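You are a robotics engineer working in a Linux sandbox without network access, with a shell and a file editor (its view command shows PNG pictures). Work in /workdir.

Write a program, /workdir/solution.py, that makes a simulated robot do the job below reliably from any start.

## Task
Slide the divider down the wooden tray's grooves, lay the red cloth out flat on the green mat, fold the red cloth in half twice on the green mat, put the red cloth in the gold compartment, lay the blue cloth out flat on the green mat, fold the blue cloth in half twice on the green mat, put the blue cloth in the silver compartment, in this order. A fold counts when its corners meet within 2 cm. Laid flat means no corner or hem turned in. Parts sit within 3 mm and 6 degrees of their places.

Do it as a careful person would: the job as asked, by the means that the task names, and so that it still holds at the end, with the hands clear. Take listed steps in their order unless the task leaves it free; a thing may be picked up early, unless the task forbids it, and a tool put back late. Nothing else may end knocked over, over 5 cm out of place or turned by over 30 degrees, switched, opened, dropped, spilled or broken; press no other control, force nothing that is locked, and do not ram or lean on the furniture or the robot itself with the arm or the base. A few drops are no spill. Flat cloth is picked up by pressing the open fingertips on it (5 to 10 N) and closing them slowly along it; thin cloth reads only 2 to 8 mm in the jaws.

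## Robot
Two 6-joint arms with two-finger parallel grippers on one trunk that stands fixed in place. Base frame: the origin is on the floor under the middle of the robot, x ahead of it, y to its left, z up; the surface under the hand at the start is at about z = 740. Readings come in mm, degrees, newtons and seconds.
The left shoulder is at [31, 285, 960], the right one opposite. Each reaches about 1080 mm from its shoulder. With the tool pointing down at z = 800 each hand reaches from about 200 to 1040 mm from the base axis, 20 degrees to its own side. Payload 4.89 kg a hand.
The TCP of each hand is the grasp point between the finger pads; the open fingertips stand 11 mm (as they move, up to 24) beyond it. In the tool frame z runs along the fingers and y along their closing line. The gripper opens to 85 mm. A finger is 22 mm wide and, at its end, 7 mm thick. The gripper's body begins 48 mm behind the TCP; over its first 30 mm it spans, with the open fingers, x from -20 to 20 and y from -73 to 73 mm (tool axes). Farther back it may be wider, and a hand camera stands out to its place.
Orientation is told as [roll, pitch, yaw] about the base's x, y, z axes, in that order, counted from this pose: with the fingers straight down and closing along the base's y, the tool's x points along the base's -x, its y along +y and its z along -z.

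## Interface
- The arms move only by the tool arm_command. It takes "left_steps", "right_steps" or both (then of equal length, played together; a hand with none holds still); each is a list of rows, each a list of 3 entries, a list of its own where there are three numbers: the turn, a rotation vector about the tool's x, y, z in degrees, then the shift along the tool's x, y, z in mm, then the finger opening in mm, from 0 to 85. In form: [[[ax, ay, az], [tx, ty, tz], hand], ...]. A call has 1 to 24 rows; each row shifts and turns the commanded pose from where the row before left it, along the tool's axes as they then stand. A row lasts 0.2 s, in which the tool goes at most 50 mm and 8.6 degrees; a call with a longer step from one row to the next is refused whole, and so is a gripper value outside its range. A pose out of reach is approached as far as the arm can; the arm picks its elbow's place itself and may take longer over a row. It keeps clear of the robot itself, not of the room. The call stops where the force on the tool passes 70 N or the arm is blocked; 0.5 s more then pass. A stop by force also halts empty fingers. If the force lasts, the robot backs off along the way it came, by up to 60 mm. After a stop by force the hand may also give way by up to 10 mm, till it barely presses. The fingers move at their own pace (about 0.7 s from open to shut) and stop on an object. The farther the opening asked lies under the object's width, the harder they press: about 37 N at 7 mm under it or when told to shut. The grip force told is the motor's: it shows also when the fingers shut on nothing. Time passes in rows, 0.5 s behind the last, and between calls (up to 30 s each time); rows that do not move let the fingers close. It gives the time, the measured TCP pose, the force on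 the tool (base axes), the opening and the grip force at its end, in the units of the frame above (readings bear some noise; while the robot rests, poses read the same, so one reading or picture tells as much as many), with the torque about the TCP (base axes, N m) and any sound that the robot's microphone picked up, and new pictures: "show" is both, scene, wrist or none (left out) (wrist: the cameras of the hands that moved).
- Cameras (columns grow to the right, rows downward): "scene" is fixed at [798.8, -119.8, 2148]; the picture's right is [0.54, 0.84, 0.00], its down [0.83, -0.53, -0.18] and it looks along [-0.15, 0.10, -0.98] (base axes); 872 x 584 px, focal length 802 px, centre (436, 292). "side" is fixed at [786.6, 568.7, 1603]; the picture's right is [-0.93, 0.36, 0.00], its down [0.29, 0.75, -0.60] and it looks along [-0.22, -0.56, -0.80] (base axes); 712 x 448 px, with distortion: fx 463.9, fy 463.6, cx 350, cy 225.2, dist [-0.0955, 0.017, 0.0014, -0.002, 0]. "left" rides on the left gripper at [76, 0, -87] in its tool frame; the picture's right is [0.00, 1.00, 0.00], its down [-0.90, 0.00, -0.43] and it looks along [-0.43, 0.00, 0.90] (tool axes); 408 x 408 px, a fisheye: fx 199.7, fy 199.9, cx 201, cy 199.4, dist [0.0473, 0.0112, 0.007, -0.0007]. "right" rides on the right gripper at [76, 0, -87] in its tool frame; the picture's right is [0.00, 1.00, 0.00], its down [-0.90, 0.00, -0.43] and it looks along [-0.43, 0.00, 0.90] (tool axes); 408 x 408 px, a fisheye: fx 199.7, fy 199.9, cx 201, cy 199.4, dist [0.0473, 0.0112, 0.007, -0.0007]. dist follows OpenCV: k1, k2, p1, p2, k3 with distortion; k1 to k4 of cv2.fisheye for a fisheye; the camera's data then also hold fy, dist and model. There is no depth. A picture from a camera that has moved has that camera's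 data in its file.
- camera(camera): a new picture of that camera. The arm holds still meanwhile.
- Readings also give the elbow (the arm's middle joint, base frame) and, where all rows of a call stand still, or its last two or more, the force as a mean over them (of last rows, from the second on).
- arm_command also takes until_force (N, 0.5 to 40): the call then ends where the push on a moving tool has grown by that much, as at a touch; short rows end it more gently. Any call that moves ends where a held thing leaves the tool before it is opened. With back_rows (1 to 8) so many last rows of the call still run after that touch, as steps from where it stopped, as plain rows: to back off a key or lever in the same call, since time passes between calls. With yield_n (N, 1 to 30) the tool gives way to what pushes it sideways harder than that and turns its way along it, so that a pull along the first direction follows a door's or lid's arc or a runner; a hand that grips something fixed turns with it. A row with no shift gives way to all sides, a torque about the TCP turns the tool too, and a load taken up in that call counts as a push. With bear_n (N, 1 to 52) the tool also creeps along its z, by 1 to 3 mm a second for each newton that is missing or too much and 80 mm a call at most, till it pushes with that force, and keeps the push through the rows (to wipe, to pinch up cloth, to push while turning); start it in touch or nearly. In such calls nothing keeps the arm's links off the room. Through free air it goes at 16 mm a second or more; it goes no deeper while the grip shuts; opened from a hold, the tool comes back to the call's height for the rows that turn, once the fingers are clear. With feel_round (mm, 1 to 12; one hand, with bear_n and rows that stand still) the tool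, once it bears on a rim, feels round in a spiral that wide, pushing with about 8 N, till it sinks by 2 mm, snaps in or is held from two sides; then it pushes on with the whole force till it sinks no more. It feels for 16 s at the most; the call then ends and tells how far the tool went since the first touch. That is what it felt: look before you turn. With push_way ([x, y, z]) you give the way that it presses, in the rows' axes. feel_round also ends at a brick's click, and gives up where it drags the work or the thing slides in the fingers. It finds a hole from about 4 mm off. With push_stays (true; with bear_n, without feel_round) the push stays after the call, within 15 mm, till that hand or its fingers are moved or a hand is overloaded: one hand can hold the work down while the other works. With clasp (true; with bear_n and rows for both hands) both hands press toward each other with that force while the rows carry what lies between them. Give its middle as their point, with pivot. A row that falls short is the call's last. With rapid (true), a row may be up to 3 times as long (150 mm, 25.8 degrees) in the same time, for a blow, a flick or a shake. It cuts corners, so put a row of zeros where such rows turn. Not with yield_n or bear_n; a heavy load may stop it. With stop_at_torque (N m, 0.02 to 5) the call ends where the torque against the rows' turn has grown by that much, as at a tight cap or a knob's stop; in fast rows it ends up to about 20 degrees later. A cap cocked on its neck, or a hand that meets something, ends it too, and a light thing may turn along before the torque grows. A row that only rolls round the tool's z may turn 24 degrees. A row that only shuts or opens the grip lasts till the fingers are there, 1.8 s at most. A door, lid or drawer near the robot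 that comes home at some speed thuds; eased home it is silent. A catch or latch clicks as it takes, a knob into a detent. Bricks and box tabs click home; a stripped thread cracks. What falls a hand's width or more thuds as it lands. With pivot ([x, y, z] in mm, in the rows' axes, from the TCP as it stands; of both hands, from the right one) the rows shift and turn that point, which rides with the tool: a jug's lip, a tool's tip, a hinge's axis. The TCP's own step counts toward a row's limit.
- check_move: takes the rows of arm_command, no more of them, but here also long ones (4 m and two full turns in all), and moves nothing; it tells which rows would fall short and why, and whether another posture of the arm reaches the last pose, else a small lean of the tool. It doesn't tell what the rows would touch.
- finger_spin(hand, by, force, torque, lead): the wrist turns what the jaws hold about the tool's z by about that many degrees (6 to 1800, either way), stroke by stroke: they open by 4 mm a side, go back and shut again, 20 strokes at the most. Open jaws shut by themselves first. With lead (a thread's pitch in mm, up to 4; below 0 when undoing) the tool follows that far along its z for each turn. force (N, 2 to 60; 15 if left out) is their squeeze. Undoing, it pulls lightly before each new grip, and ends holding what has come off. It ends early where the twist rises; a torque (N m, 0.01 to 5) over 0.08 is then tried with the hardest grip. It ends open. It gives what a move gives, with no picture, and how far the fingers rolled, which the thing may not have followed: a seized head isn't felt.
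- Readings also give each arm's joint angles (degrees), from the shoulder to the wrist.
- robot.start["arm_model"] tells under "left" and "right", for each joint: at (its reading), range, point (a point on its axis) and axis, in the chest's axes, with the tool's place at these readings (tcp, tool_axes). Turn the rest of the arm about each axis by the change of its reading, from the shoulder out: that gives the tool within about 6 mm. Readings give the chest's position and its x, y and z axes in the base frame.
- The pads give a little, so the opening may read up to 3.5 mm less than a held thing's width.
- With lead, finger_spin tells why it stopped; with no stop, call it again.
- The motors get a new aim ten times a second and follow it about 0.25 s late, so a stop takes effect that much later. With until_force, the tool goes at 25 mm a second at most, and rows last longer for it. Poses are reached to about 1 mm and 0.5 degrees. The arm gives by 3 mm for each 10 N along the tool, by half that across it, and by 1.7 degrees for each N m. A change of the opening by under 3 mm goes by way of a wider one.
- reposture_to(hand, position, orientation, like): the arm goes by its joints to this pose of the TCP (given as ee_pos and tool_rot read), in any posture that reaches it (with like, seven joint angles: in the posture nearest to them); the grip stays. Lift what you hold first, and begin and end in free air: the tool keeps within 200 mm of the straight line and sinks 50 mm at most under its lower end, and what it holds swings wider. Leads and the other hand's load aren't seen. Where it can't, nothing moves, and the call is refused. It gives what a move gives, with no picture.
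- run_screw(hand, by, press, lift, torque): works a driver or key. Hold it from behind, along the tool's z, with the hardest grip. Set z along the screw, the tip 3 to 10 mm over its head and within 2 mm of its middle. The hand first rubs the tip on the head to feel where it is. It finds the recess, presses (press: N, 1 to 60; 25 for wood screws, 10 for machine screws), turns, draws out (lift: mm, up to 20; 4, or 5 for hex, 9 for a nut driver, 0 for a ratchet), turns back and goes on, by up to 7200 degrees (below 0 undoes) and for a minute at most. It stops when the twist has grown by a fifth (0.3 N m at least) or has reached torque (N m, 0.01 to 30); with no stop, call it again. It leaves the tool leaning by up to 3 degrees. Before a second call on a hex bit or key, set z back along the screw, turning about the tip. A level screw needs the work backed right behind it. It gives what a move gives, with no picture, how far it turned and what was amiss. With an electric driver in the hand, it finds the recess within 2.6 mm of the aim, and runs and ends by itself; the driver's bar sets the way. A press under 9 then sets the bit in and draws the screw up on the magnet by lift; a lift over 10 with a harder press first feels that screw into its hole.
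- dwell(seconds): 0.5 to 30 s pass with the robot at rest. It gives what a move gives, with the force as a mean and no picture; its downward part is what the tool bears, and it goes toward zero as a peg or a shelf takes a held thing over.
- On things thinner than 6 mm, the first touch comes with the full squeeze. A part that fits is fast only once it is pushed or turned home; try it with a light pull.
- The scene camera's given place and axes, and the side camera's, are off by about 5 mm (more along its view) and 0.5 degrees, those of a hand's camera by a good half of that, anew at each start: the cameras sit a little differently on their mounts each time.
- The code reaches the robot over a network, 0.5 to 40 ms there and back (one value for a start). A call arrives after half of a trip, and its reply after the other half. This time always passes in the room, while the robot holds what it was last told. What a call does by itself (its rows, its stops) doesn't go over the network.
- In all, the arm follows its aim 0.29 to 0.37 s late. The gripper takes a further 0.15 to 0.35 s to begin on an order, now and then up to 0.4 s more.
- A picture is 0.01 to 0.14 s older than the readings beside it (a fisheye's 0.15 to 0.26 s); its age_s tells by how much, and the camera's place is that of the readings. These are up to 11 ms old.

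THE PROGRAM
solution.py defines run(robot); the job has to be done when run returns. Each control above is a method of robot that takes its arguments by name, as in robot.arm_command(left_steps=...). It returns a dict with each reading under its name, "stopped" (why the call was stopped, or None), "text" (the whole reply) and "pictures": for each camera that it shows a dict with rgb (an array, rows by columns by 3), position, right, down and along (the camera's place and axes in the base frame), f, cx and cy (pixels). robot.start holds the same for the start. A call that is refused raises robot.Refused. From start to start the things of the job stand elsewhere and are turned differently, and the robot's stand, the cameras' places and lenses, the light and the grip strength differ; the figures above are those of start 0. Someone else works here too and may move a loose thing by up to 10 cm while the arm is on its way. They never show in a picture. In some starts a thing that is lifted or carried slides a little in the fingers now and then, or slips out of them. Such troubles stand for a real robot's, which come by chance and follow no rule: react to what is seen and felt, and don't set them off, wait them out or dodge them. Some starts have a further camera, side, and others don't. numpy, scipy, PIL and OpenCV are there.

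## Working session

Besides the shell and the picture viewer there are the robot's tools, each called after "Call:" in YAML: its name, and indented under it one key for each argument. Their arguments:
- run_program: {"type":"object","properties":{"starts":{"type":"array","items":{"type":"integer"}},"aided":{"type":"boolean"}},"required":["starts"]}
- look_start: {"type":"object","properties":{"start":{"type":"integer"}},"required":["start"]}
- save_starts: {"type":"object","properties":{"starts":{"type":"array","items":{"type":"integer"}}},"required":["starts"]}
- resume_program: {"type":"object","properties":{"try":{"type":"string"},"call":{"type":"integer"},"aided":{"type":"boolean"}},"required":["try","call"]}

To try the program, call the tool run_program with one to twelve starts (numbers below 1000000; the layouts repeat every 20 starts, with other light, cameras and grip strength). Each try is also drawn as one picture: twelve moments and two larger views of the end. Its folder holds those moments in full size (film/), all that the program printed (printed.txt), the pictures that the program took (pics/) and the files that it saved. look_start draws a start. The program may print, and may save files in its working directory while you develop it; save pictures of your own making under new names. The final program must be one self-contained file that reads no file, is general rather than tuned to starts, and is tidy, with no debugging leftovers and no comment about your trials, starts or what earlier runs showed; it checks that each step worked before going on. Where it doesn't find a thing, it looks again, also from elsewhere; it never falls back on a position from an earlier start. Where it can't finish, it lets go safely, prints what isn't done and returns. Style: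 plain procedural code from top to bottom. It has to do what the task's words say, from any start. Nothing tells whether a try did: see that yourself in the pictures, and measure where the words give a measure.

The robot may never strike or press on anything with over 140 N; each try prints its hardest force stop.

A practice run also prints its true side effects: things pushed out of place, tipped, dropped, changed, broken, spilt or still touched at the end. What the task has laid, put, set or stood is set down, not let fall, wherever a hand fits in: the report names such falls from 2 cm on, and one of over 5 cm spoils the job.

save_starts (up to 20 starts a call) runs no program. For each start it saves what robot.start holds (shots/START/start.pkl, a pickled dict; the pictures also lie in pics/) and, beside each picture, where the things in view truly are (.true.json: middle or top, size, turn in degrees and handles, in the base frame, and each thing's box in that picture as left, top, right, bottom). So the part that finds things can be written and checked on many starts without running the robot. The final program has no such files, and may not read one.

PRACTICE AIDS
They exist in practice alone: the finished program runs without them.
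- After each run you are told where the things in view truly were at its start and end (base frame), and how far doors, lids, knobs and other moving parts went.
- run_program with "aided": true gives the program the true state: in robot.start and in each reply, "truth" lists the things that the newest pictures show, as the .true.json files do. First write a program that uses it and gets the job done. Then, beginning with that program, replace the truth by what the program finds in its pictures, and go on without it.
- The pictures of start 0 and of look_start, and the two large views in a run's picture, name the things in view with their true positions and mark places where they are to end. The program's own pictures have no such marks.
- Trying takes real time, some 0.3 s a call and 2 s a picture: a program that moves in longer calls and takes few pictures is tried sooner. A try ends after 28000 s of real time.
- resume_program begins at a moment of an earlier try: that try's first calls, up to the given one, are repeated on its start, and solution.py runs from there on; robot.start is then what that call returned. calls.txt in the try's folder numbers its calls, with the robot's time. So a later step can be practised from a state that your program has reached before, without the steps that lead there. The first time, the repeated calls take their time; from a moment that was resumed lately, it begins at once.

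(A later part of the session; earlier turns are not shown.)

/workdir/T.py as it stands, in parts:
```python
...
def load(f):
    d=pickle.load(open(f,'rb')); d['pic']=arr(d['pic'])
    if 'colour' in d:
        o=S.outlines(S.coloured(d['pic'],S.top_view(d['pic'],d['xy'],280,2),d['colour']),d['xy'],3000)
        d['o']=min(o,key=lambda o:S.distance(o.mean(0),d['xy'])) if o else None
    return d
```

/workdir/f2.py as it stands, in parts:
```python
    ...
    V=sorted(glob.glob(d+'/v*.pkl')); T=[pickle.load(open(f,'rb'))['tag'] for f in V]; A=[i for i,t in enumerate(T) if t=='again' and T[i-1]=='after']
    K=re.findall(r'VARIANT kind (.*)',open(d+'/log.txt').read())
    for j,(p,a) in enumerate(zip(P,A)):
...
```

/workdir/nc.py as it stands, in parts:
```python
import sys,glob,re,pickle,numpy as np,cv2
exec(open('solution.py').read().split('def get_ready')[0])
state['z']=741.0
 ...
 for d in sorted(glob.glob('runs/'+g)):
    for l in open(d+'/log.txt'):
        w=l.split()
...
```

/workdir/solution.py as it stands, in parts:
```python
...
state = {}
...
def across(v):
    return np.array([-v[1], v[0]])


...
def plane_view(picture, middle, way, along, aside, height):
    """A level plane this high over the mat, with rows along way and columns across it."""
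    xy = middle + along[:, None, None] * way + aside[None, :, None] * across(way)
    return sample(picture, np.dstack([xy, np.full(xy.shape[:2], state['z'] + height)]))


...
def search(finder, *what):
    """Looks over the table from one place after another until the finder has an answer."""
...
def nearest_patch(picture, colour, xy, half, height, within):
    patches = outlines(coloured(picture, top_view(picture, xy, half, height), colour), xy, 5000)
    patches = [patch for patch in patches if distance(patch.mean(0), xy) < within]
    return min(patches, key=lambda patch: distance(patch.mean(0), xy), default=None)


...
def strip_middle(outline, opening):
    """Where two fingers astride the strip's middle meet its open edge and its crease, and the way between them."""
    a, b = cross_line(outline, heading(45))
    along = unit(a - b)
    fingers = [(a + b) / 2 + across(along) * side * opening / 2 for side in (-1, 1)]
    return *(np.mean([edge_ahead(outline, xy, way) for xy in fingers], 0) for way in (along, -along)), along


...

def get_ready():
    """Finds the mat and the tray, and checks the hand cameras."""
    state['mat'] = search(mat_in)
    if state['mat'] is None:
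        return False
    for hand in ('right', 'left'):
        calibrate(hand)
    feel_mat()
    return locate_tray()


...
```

View /workdir/pics/a.png

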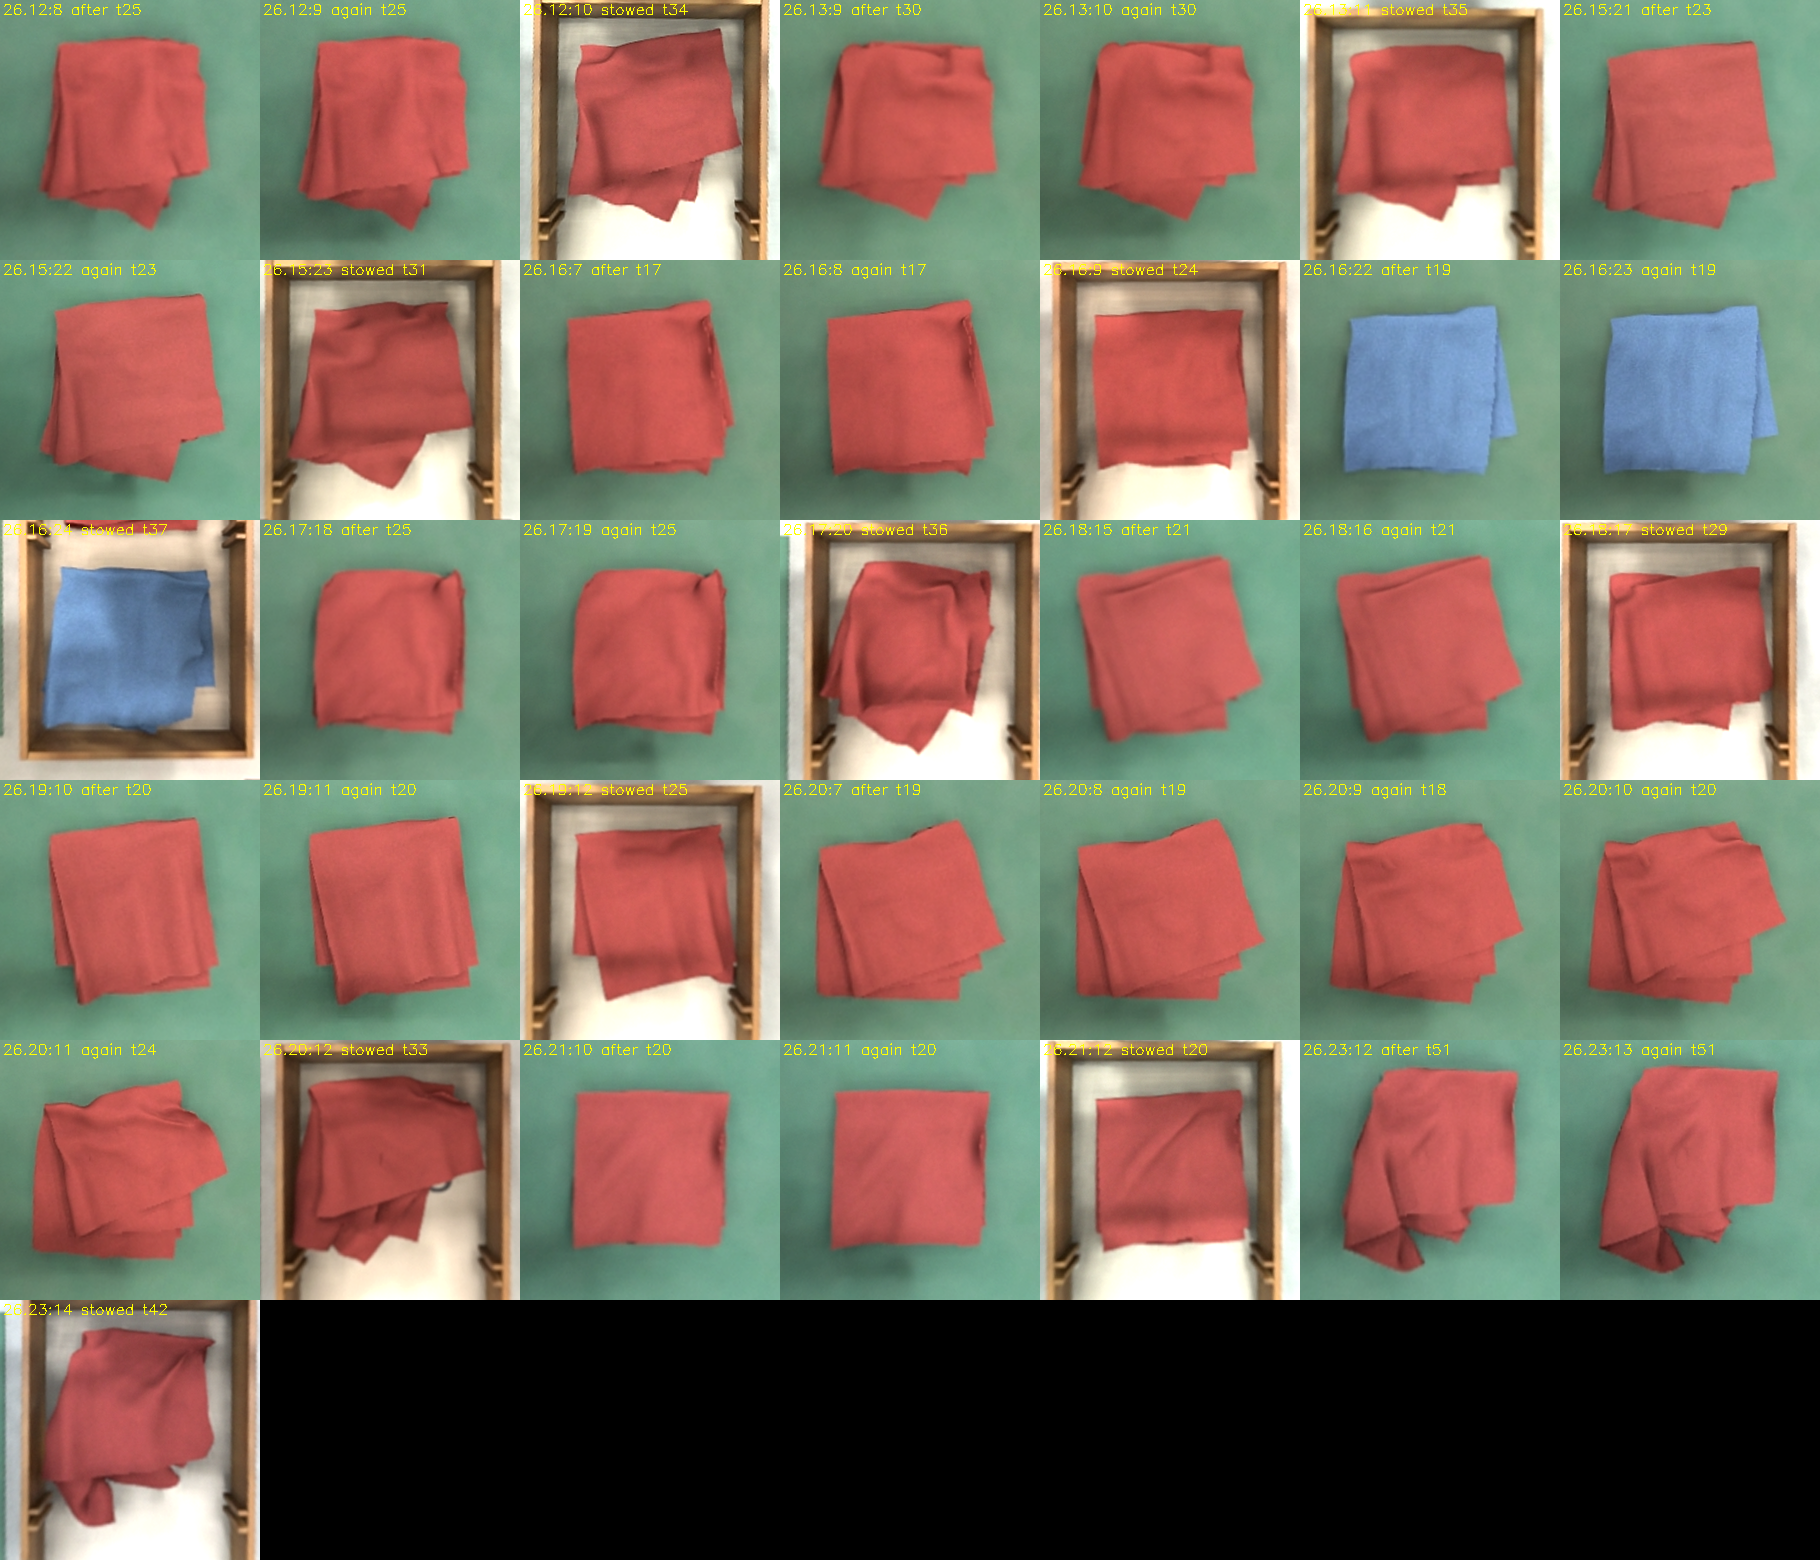

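```bash
cd /workdir; python3 f2.py 300 026_start12 026_start13 026_start15 026_start16 026_start17; cp pics/a.png pics/b.png; python3 f2.py 300 026_start18 026_start19 026_start20 026_start21 026_start23
```

```text
(no output)
```

View /workdir/pics/b.png

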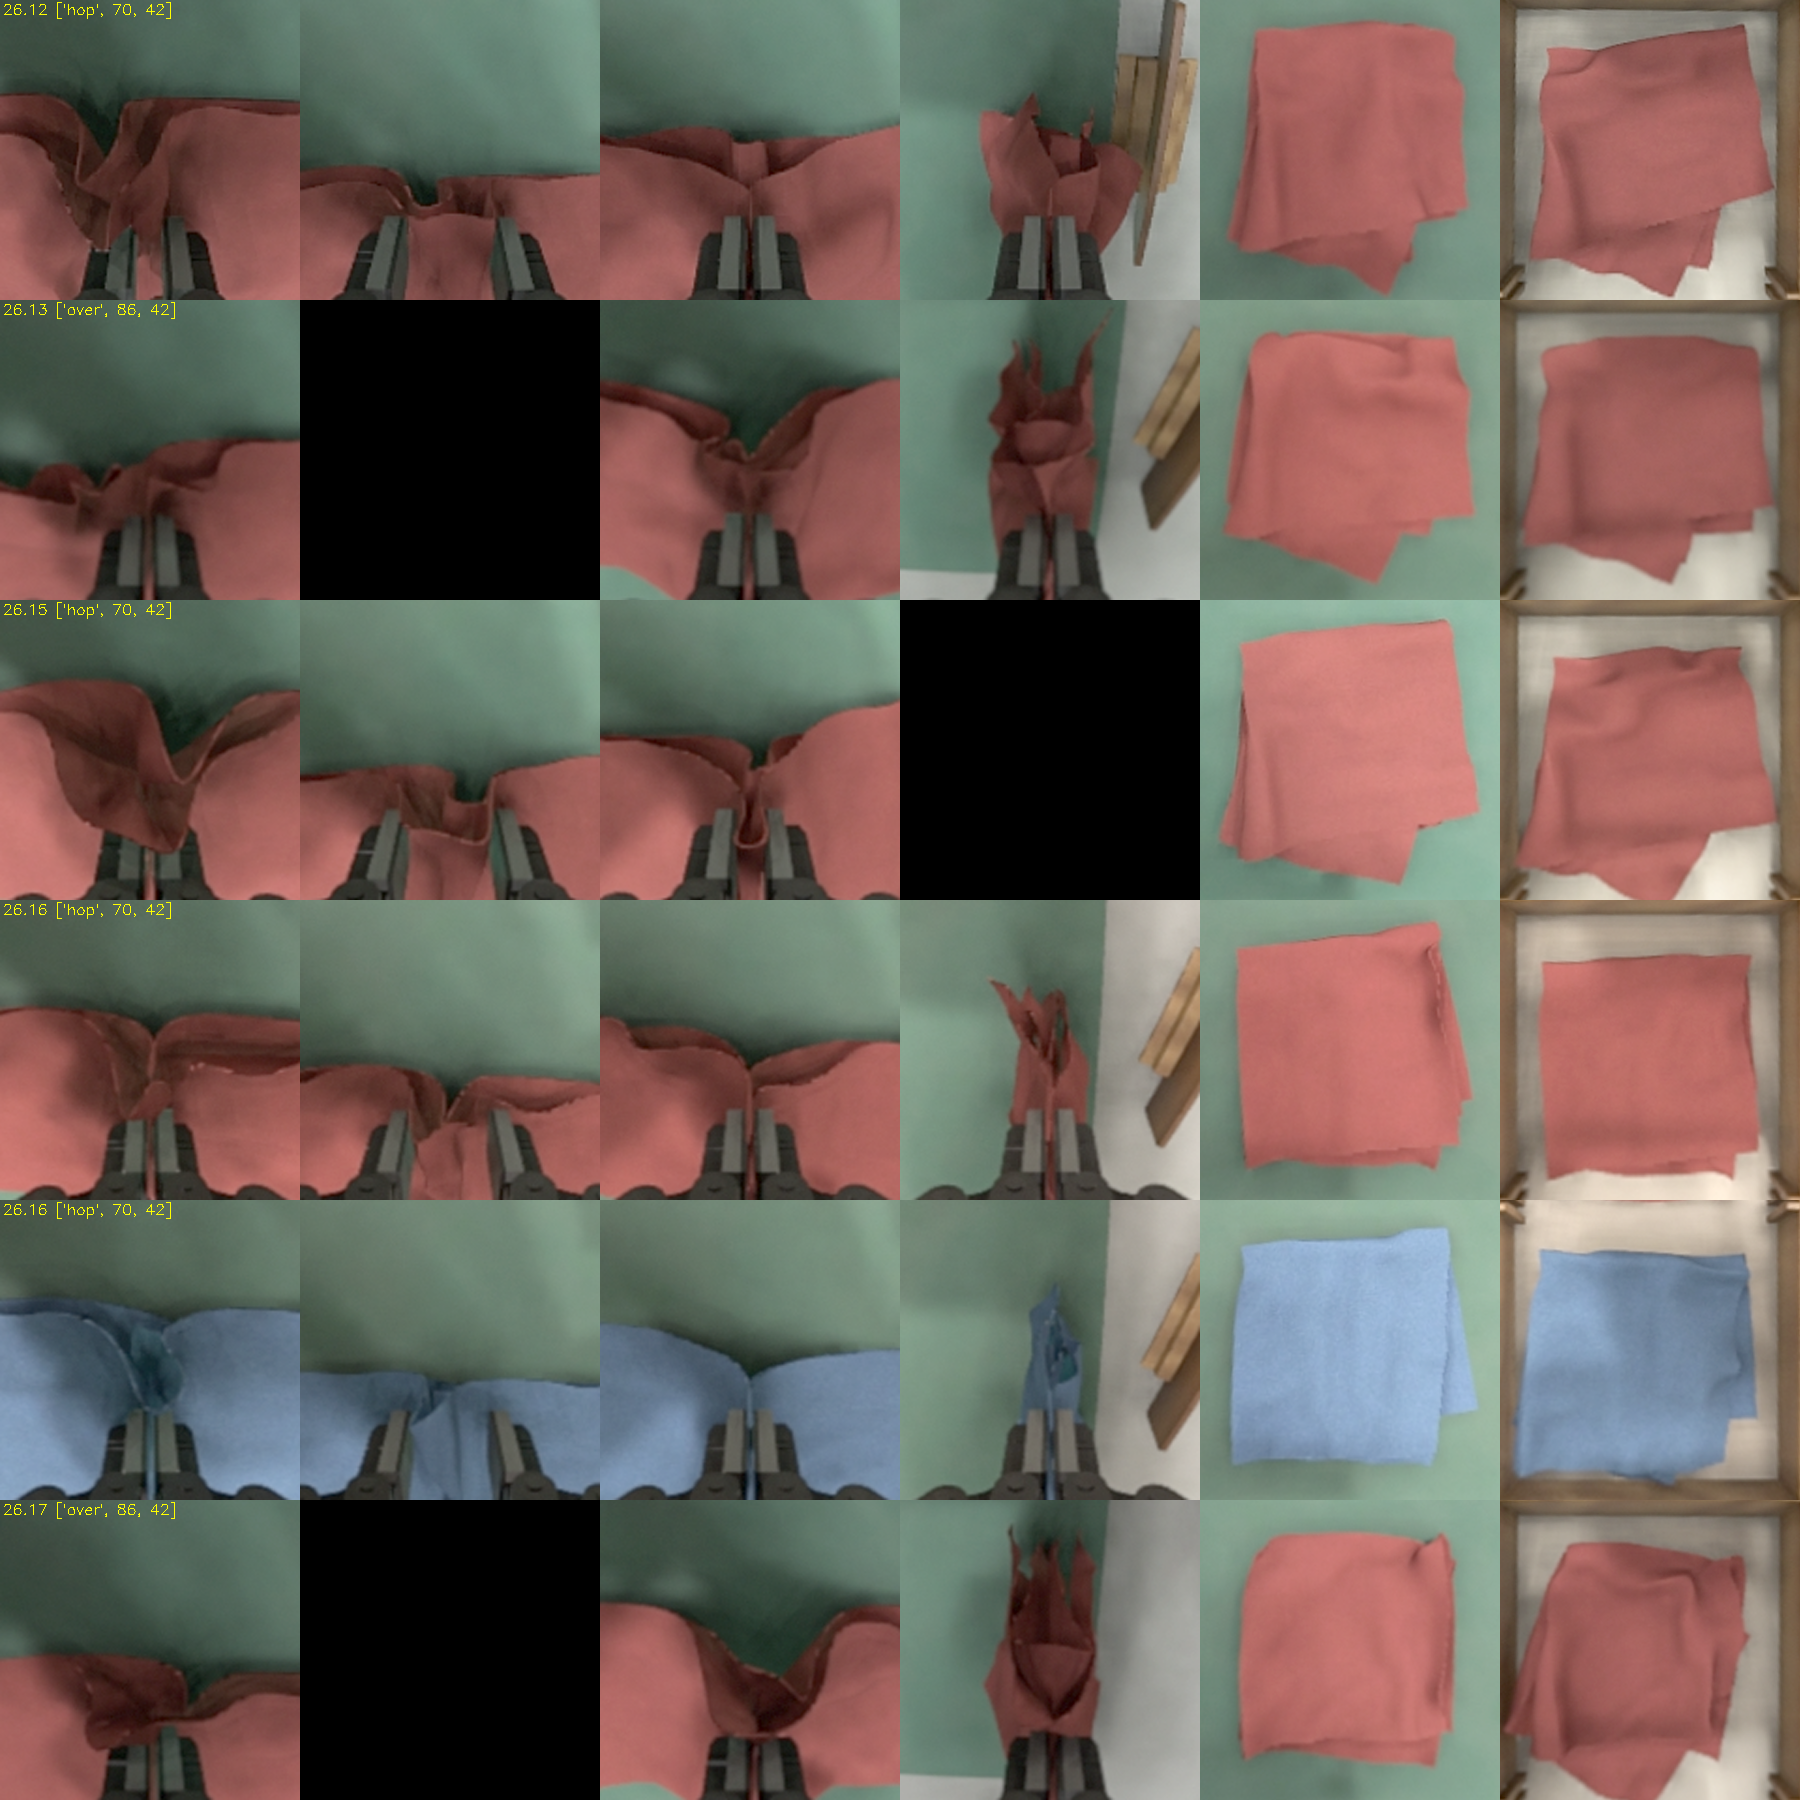

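View /workdir/pics/a.png

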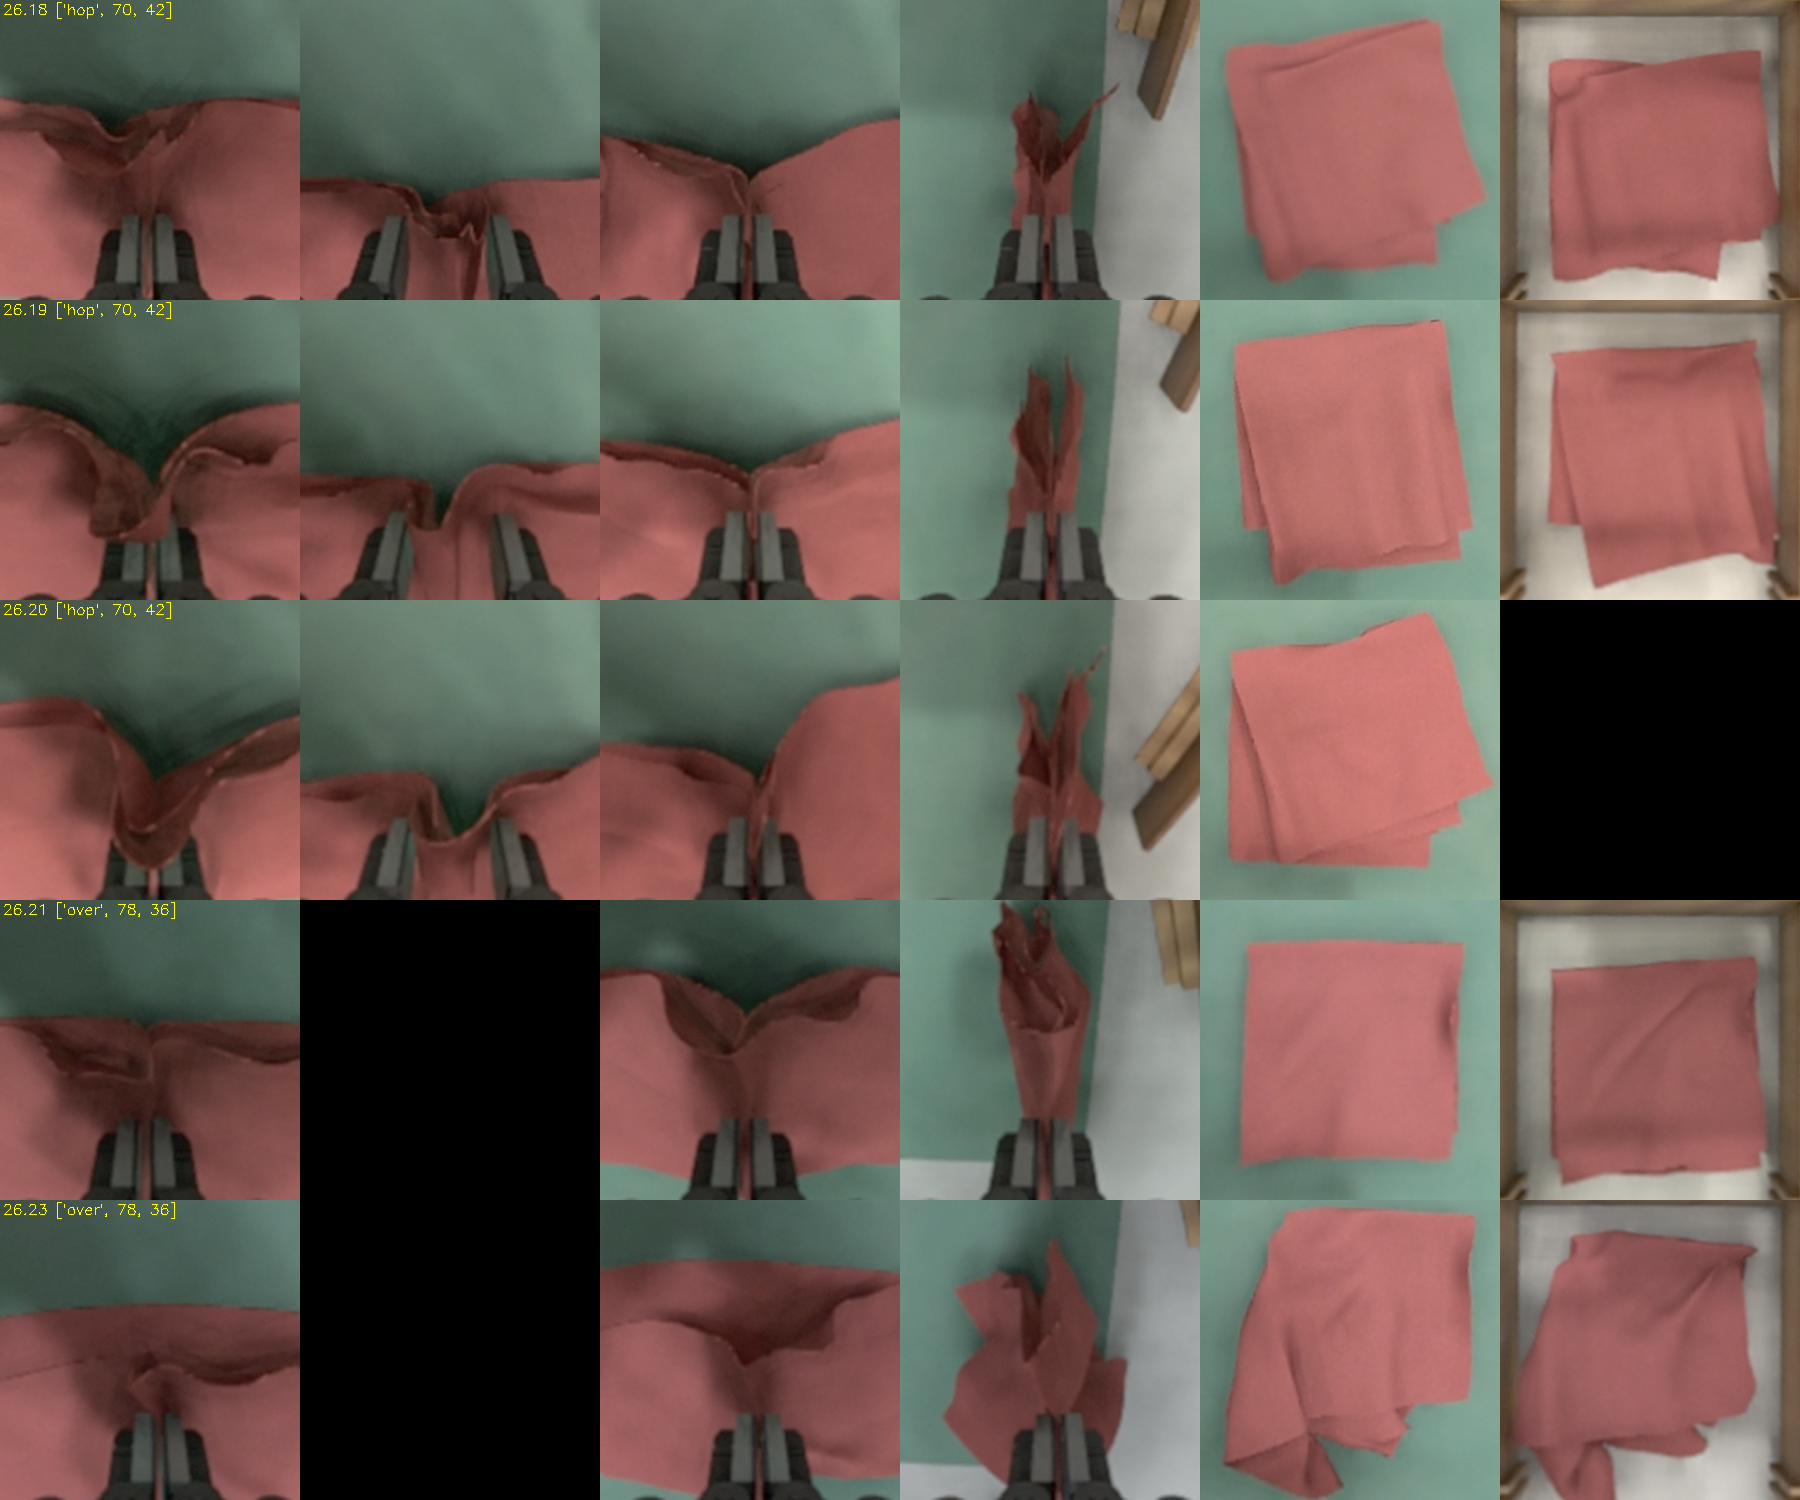

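```bash
cd /workdir; cat > hv.py <<'EOF'
import sys,glob,pickle,cv2,numpy as np,re,os
exec(open('solution.py').read().split('def get_ready')[0])
# hv.py size cols tag globs : rectified view at the second pinch, with where both halves should be
size=int(sys.argv[1]); cols=int(sys.argv[2]); tag=sys.argv[3]; ims=[]; state['z']=741
def log(*a): pass
for g in sys.argv[4:]:
 for d in sorted(glob.glob('runs/'+g),key=lambda d:int(d.split('start')[1])):
    S=sorted(glob.glob(d+'/s*_'+tag+'.pkl'))
    V=sorted(glob.glob(d+'/v*.pkl')); T=[pickle.load(open(f,'rb'))['tag'] for f in V]; A=[i-1 for i,t in enumerate(T) if t=='after']
    L=open(d+'/log.txt').read()
    K=re.findall(r'VARIANT kind (.*)',L); M=[re.search(r'MOMENT (.*)',part).group(1) for part in L.split('VARIANT kind')[1:]]
    for f,a,k,m in zip(S,A,K,M):
        v=pickle.load(open(V[a],'rb')); s=pickle.load(open(f,'rb')); state['z']=s['z']
        o=nearest_patch(v['pic'],v['colour'],v['xy'],280,3,120); k=eval(k); op=k[2] if len(k)>2 else 42
        edge,crease,along=strip_middle(o,op); mid=(edge+crease)/2
        half=135; st=np.linspace(-half,half,size); sa=st[size//6:-size//6]
        im=plane_view(s['pic'],mid,-along,sa,st,2); im=(255*(np.clip(im,0,255)/255.)**0.65)[:,:,::-1].astype(np.uint8).copy()
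        u=(o-mid)@(-along); w=(o-mid)@across(-along); keep_=np.abs(w)>op/2; w=w-np.sign(w)*op/2
        for uu,ww in zip(u[keep_][::3],w[keep_][::3]): cv2.circle(im,(int((ww+half)/2/half*size),int((uu-sa[0])/2/half*size)),1,(255,255,0),-1)
        m=eval(m); mm=[np.dot(q[0][:2],along) for q in m]
        cv2.putText(im,'%s.%s %s M %.2f %.2f F %.1f %.1f'%(d[6:8],d.split('start')[1],k,*mm,m[0][1][2],m[1][1][2]),(2,14),0,0.5,(0,255,255),1); ims.append(im)
while len(ims)%cols: ims.append(np.zeros_like(ims[0]))
cv2.imwrite('pics/a.png',np.vstack([np.hstack(ims[i:i+cols]) for i in range(0,len(ims),cols)]))
EOF
python3 hv.py 480 4 pinched '026_*' '025_*'
```

```text
(no output)
```

View /workdir/pics/a.png

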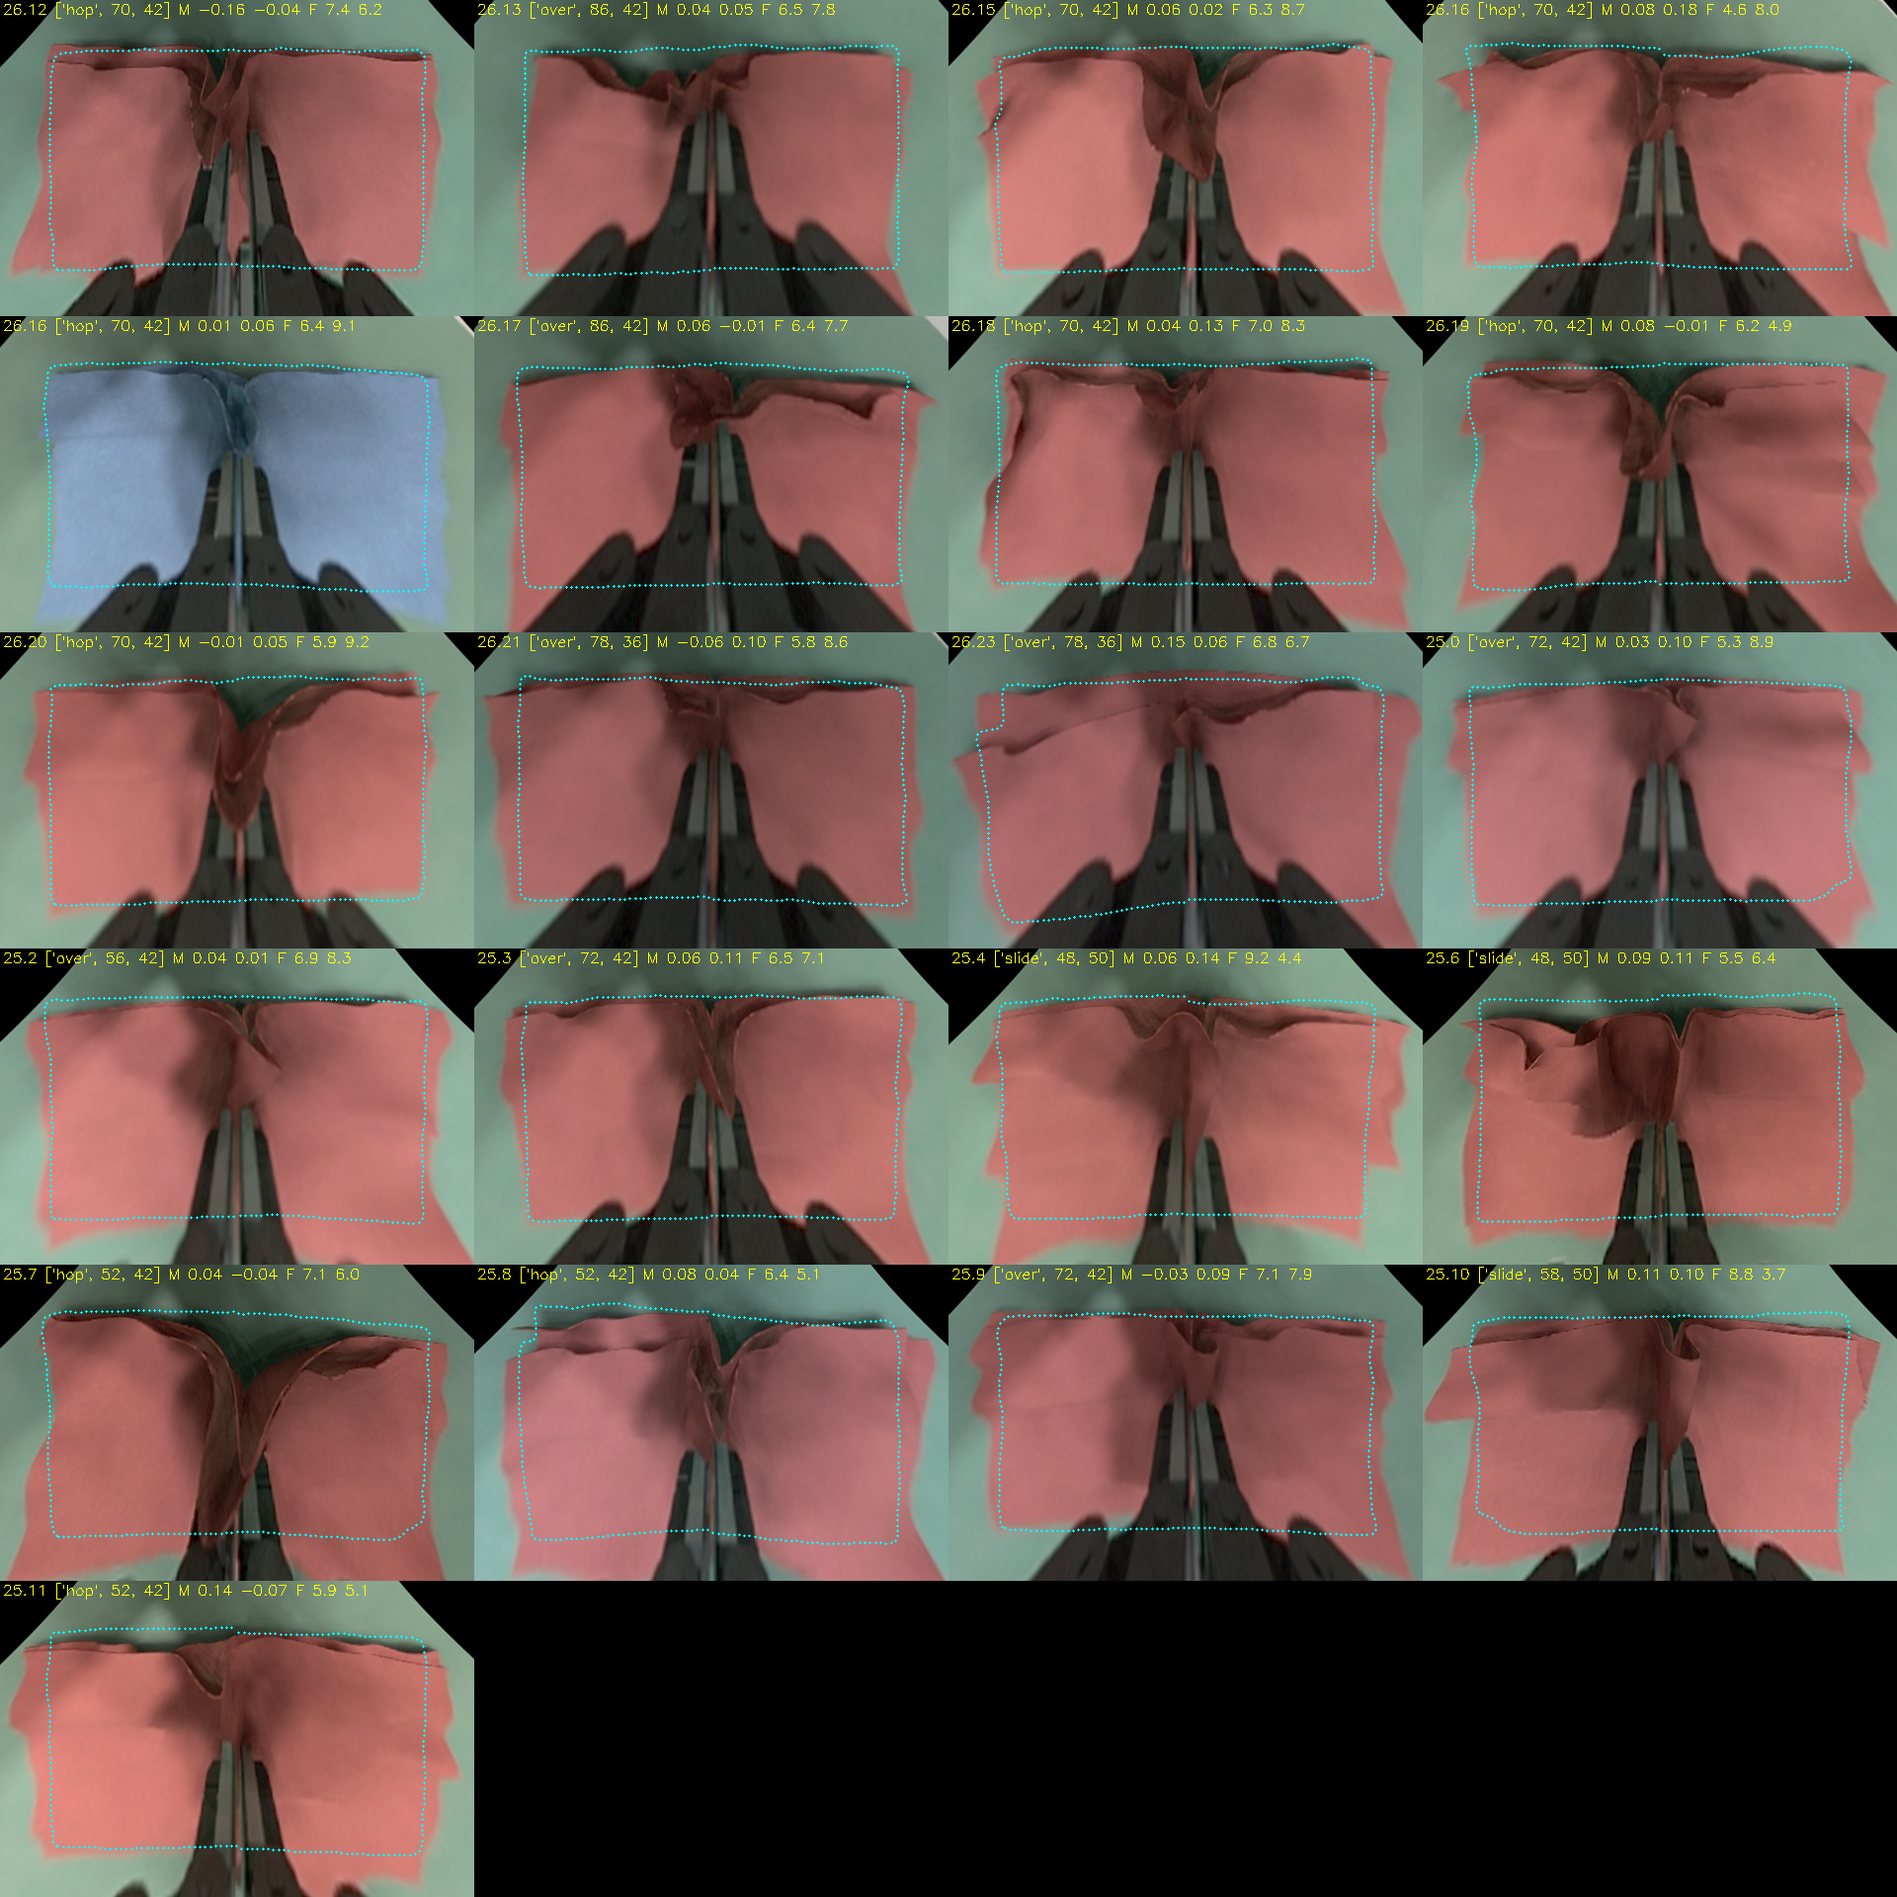

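```bash
cd /workdir; python3 hv.py 480 4 slid 026_start12 026_start16 026_start18 026_start19 026_start20 025_start7 025_start8 025_start11; cp pics/a.png pics/b.png; python3 hv.py 480 4 lifted '026_*' '025_*'; sed -n '/VARIANT kind/,/LOOK/p' runs/026_start20/log.txt | cut -c1-260 | head -30
```

```text
 137.6 VARIANT kind ['hop', 70, 42]
 141.7 move 15 real 4 | l e[0, 1, -4] p[645.4, 48.8, 809.4] r[0, -21, -136] f[0, 0, 0] o41.6 g0 | r e[0, -1, -3] p[592.2, -4.8, 809.7] r[0, -21, 44] f[0, 1, 0] o42.5 g0
 142.7 move 2 real 2 | l e[0, -1, 0] p[645.8, 46.8, 772.2] r[0, -21, -136] f[0, 0, 0] o41.6 g0 | r e[0, 1, 1] p[593.0, -2.6, 772.7] r[0, -22, 45] f[0, 0, 1] o42.5 g0
 143.8 move 2 real 3 | l e[-1, -2, -5] p[644.9, 46.0, 767.5] r[0, -21, -136] f[0, 1, 2] o42.1 g0 | r e[2, 2, -5] p[594.3, -2.0, 767.4] r[0, -22, 45] f[0, 1, 1] o42.5 g0
 144.8 move 2 real 5 | l e[0, 0, 0] p[644.8, 45.6, 767.3] r[0, -21, -136] f[0, 0, 6] o42.1 g1 | r e[1, 1, 0] p[595.3, -1.2, 767.0] r[0, -22, 45] f[-2, -2, 9] o42.8 g1
 144.8 MOMENT [[[0.04, -0.05, -0.01], [0.5, 0.3, 5.9]], [[-0.04, 0.11, -0.03], [-1.8, -1.6, 9.2]]]
 154.5 move 10 real 54 | l e[0, 0, 2] p[644.9, 45.3, 769.3] r[0, -21, -136] f[0, -3, 7] o2.0 g19 | r e[0, 1, 2] p[595.5, -0.3, 769.2] r[0, -22, 45] f[0, 2, 7] o2.5 g19
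 154.5 PINCH [2.0, 2.5] [19, 19]
 156.2 move 5 real 12 | l e[-1, 1, -4] p[644.2, 45.9, 777.5] r[0, -21, -136] f[0, 0, 0] o1.6 g19 | r e[-1, -1, -5] p[594.6, -0.8, 776.5] r[0, -21, 45] f[0, 0, 1] o2.0 g20
 157.8 move 2 real 7 | l e[-1, 1, -3] p[644.2, 45.9, 777.6] r[0, -21, -136] f[0, -1, 1] o27.4 g0
 159.4 move 5 real 8 | l e[-2, 0, -4] p[666.7, 69.8, 775.8] r[0, -6, -136] f[0, 0, 0] o27.4 g0
 161.5 move 2 real 13 | l e[-1, 0, -3] p[667.2, 70.1, 776.6] r[0, -6, -136] f[0, 0, 2] o2.7 g36
 161.5 REGRIP [2.7, 2.0]
 162.6 move 2 real 7 | l e[-1, 0, -4] p[666.9, 70.0, 802.9] r[0, -6, -136] f[0, 0, -1] o2.7 g35 | r e[0, 0, -5] p[595.8, -0.2, 802.9] r[0, -21, 45] f[1, 0, -1] o2.0 g19
 165.3 move 10 real 22 | l e[0, 0, -4] p[752.5, 61.5, 889.2] r[0, -6, -90] f[1, 0, -1] o2.7 g34 | r e[-1, 0, -4] p[751.6, -39.3, 890.1] r[0, -22, 90] f[0, 0, 0] o2.0 g19
 168.4 move 12 real 31 | l e[-1, 0, -3] p[555.5, 60.9, 772.2] r[38, -5, -94] f[0, -1, 0] o2.7 g35 | r e[1, -1, -5] p[558.2, -40.2, 771.7] r[-40, -17, 104] f[0, 0, 0] o2.0 g19
 170.6 move 6 real 10 | l e[-1, 0, -3] p[504.1, 61.5, 881.8] r[38, -5, -94] f[0, 0, 0] o13.5 g0 | r e[-1, -1, -5] p[504.5, -40.2, 880.8] r[-40, -17, 104] f[1, 0, 0] o14.1 g0
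 174.3 move 15 real 3 | r e[-1, -1, -4] p[668.5, 13.7, 931.8] r[0, 0, 0] f[0, 0, -1] o85.3 g0 | l e[0, 0, -4] p[519.6, 420.5, 996.2] r[0, 0, -45] f[0, 1, 0] o13.5 g0
 174.3 LOOK 7 after area 18980.8 box [158.7, 152.6] mid [613.1, 34.9] top 760.0
```

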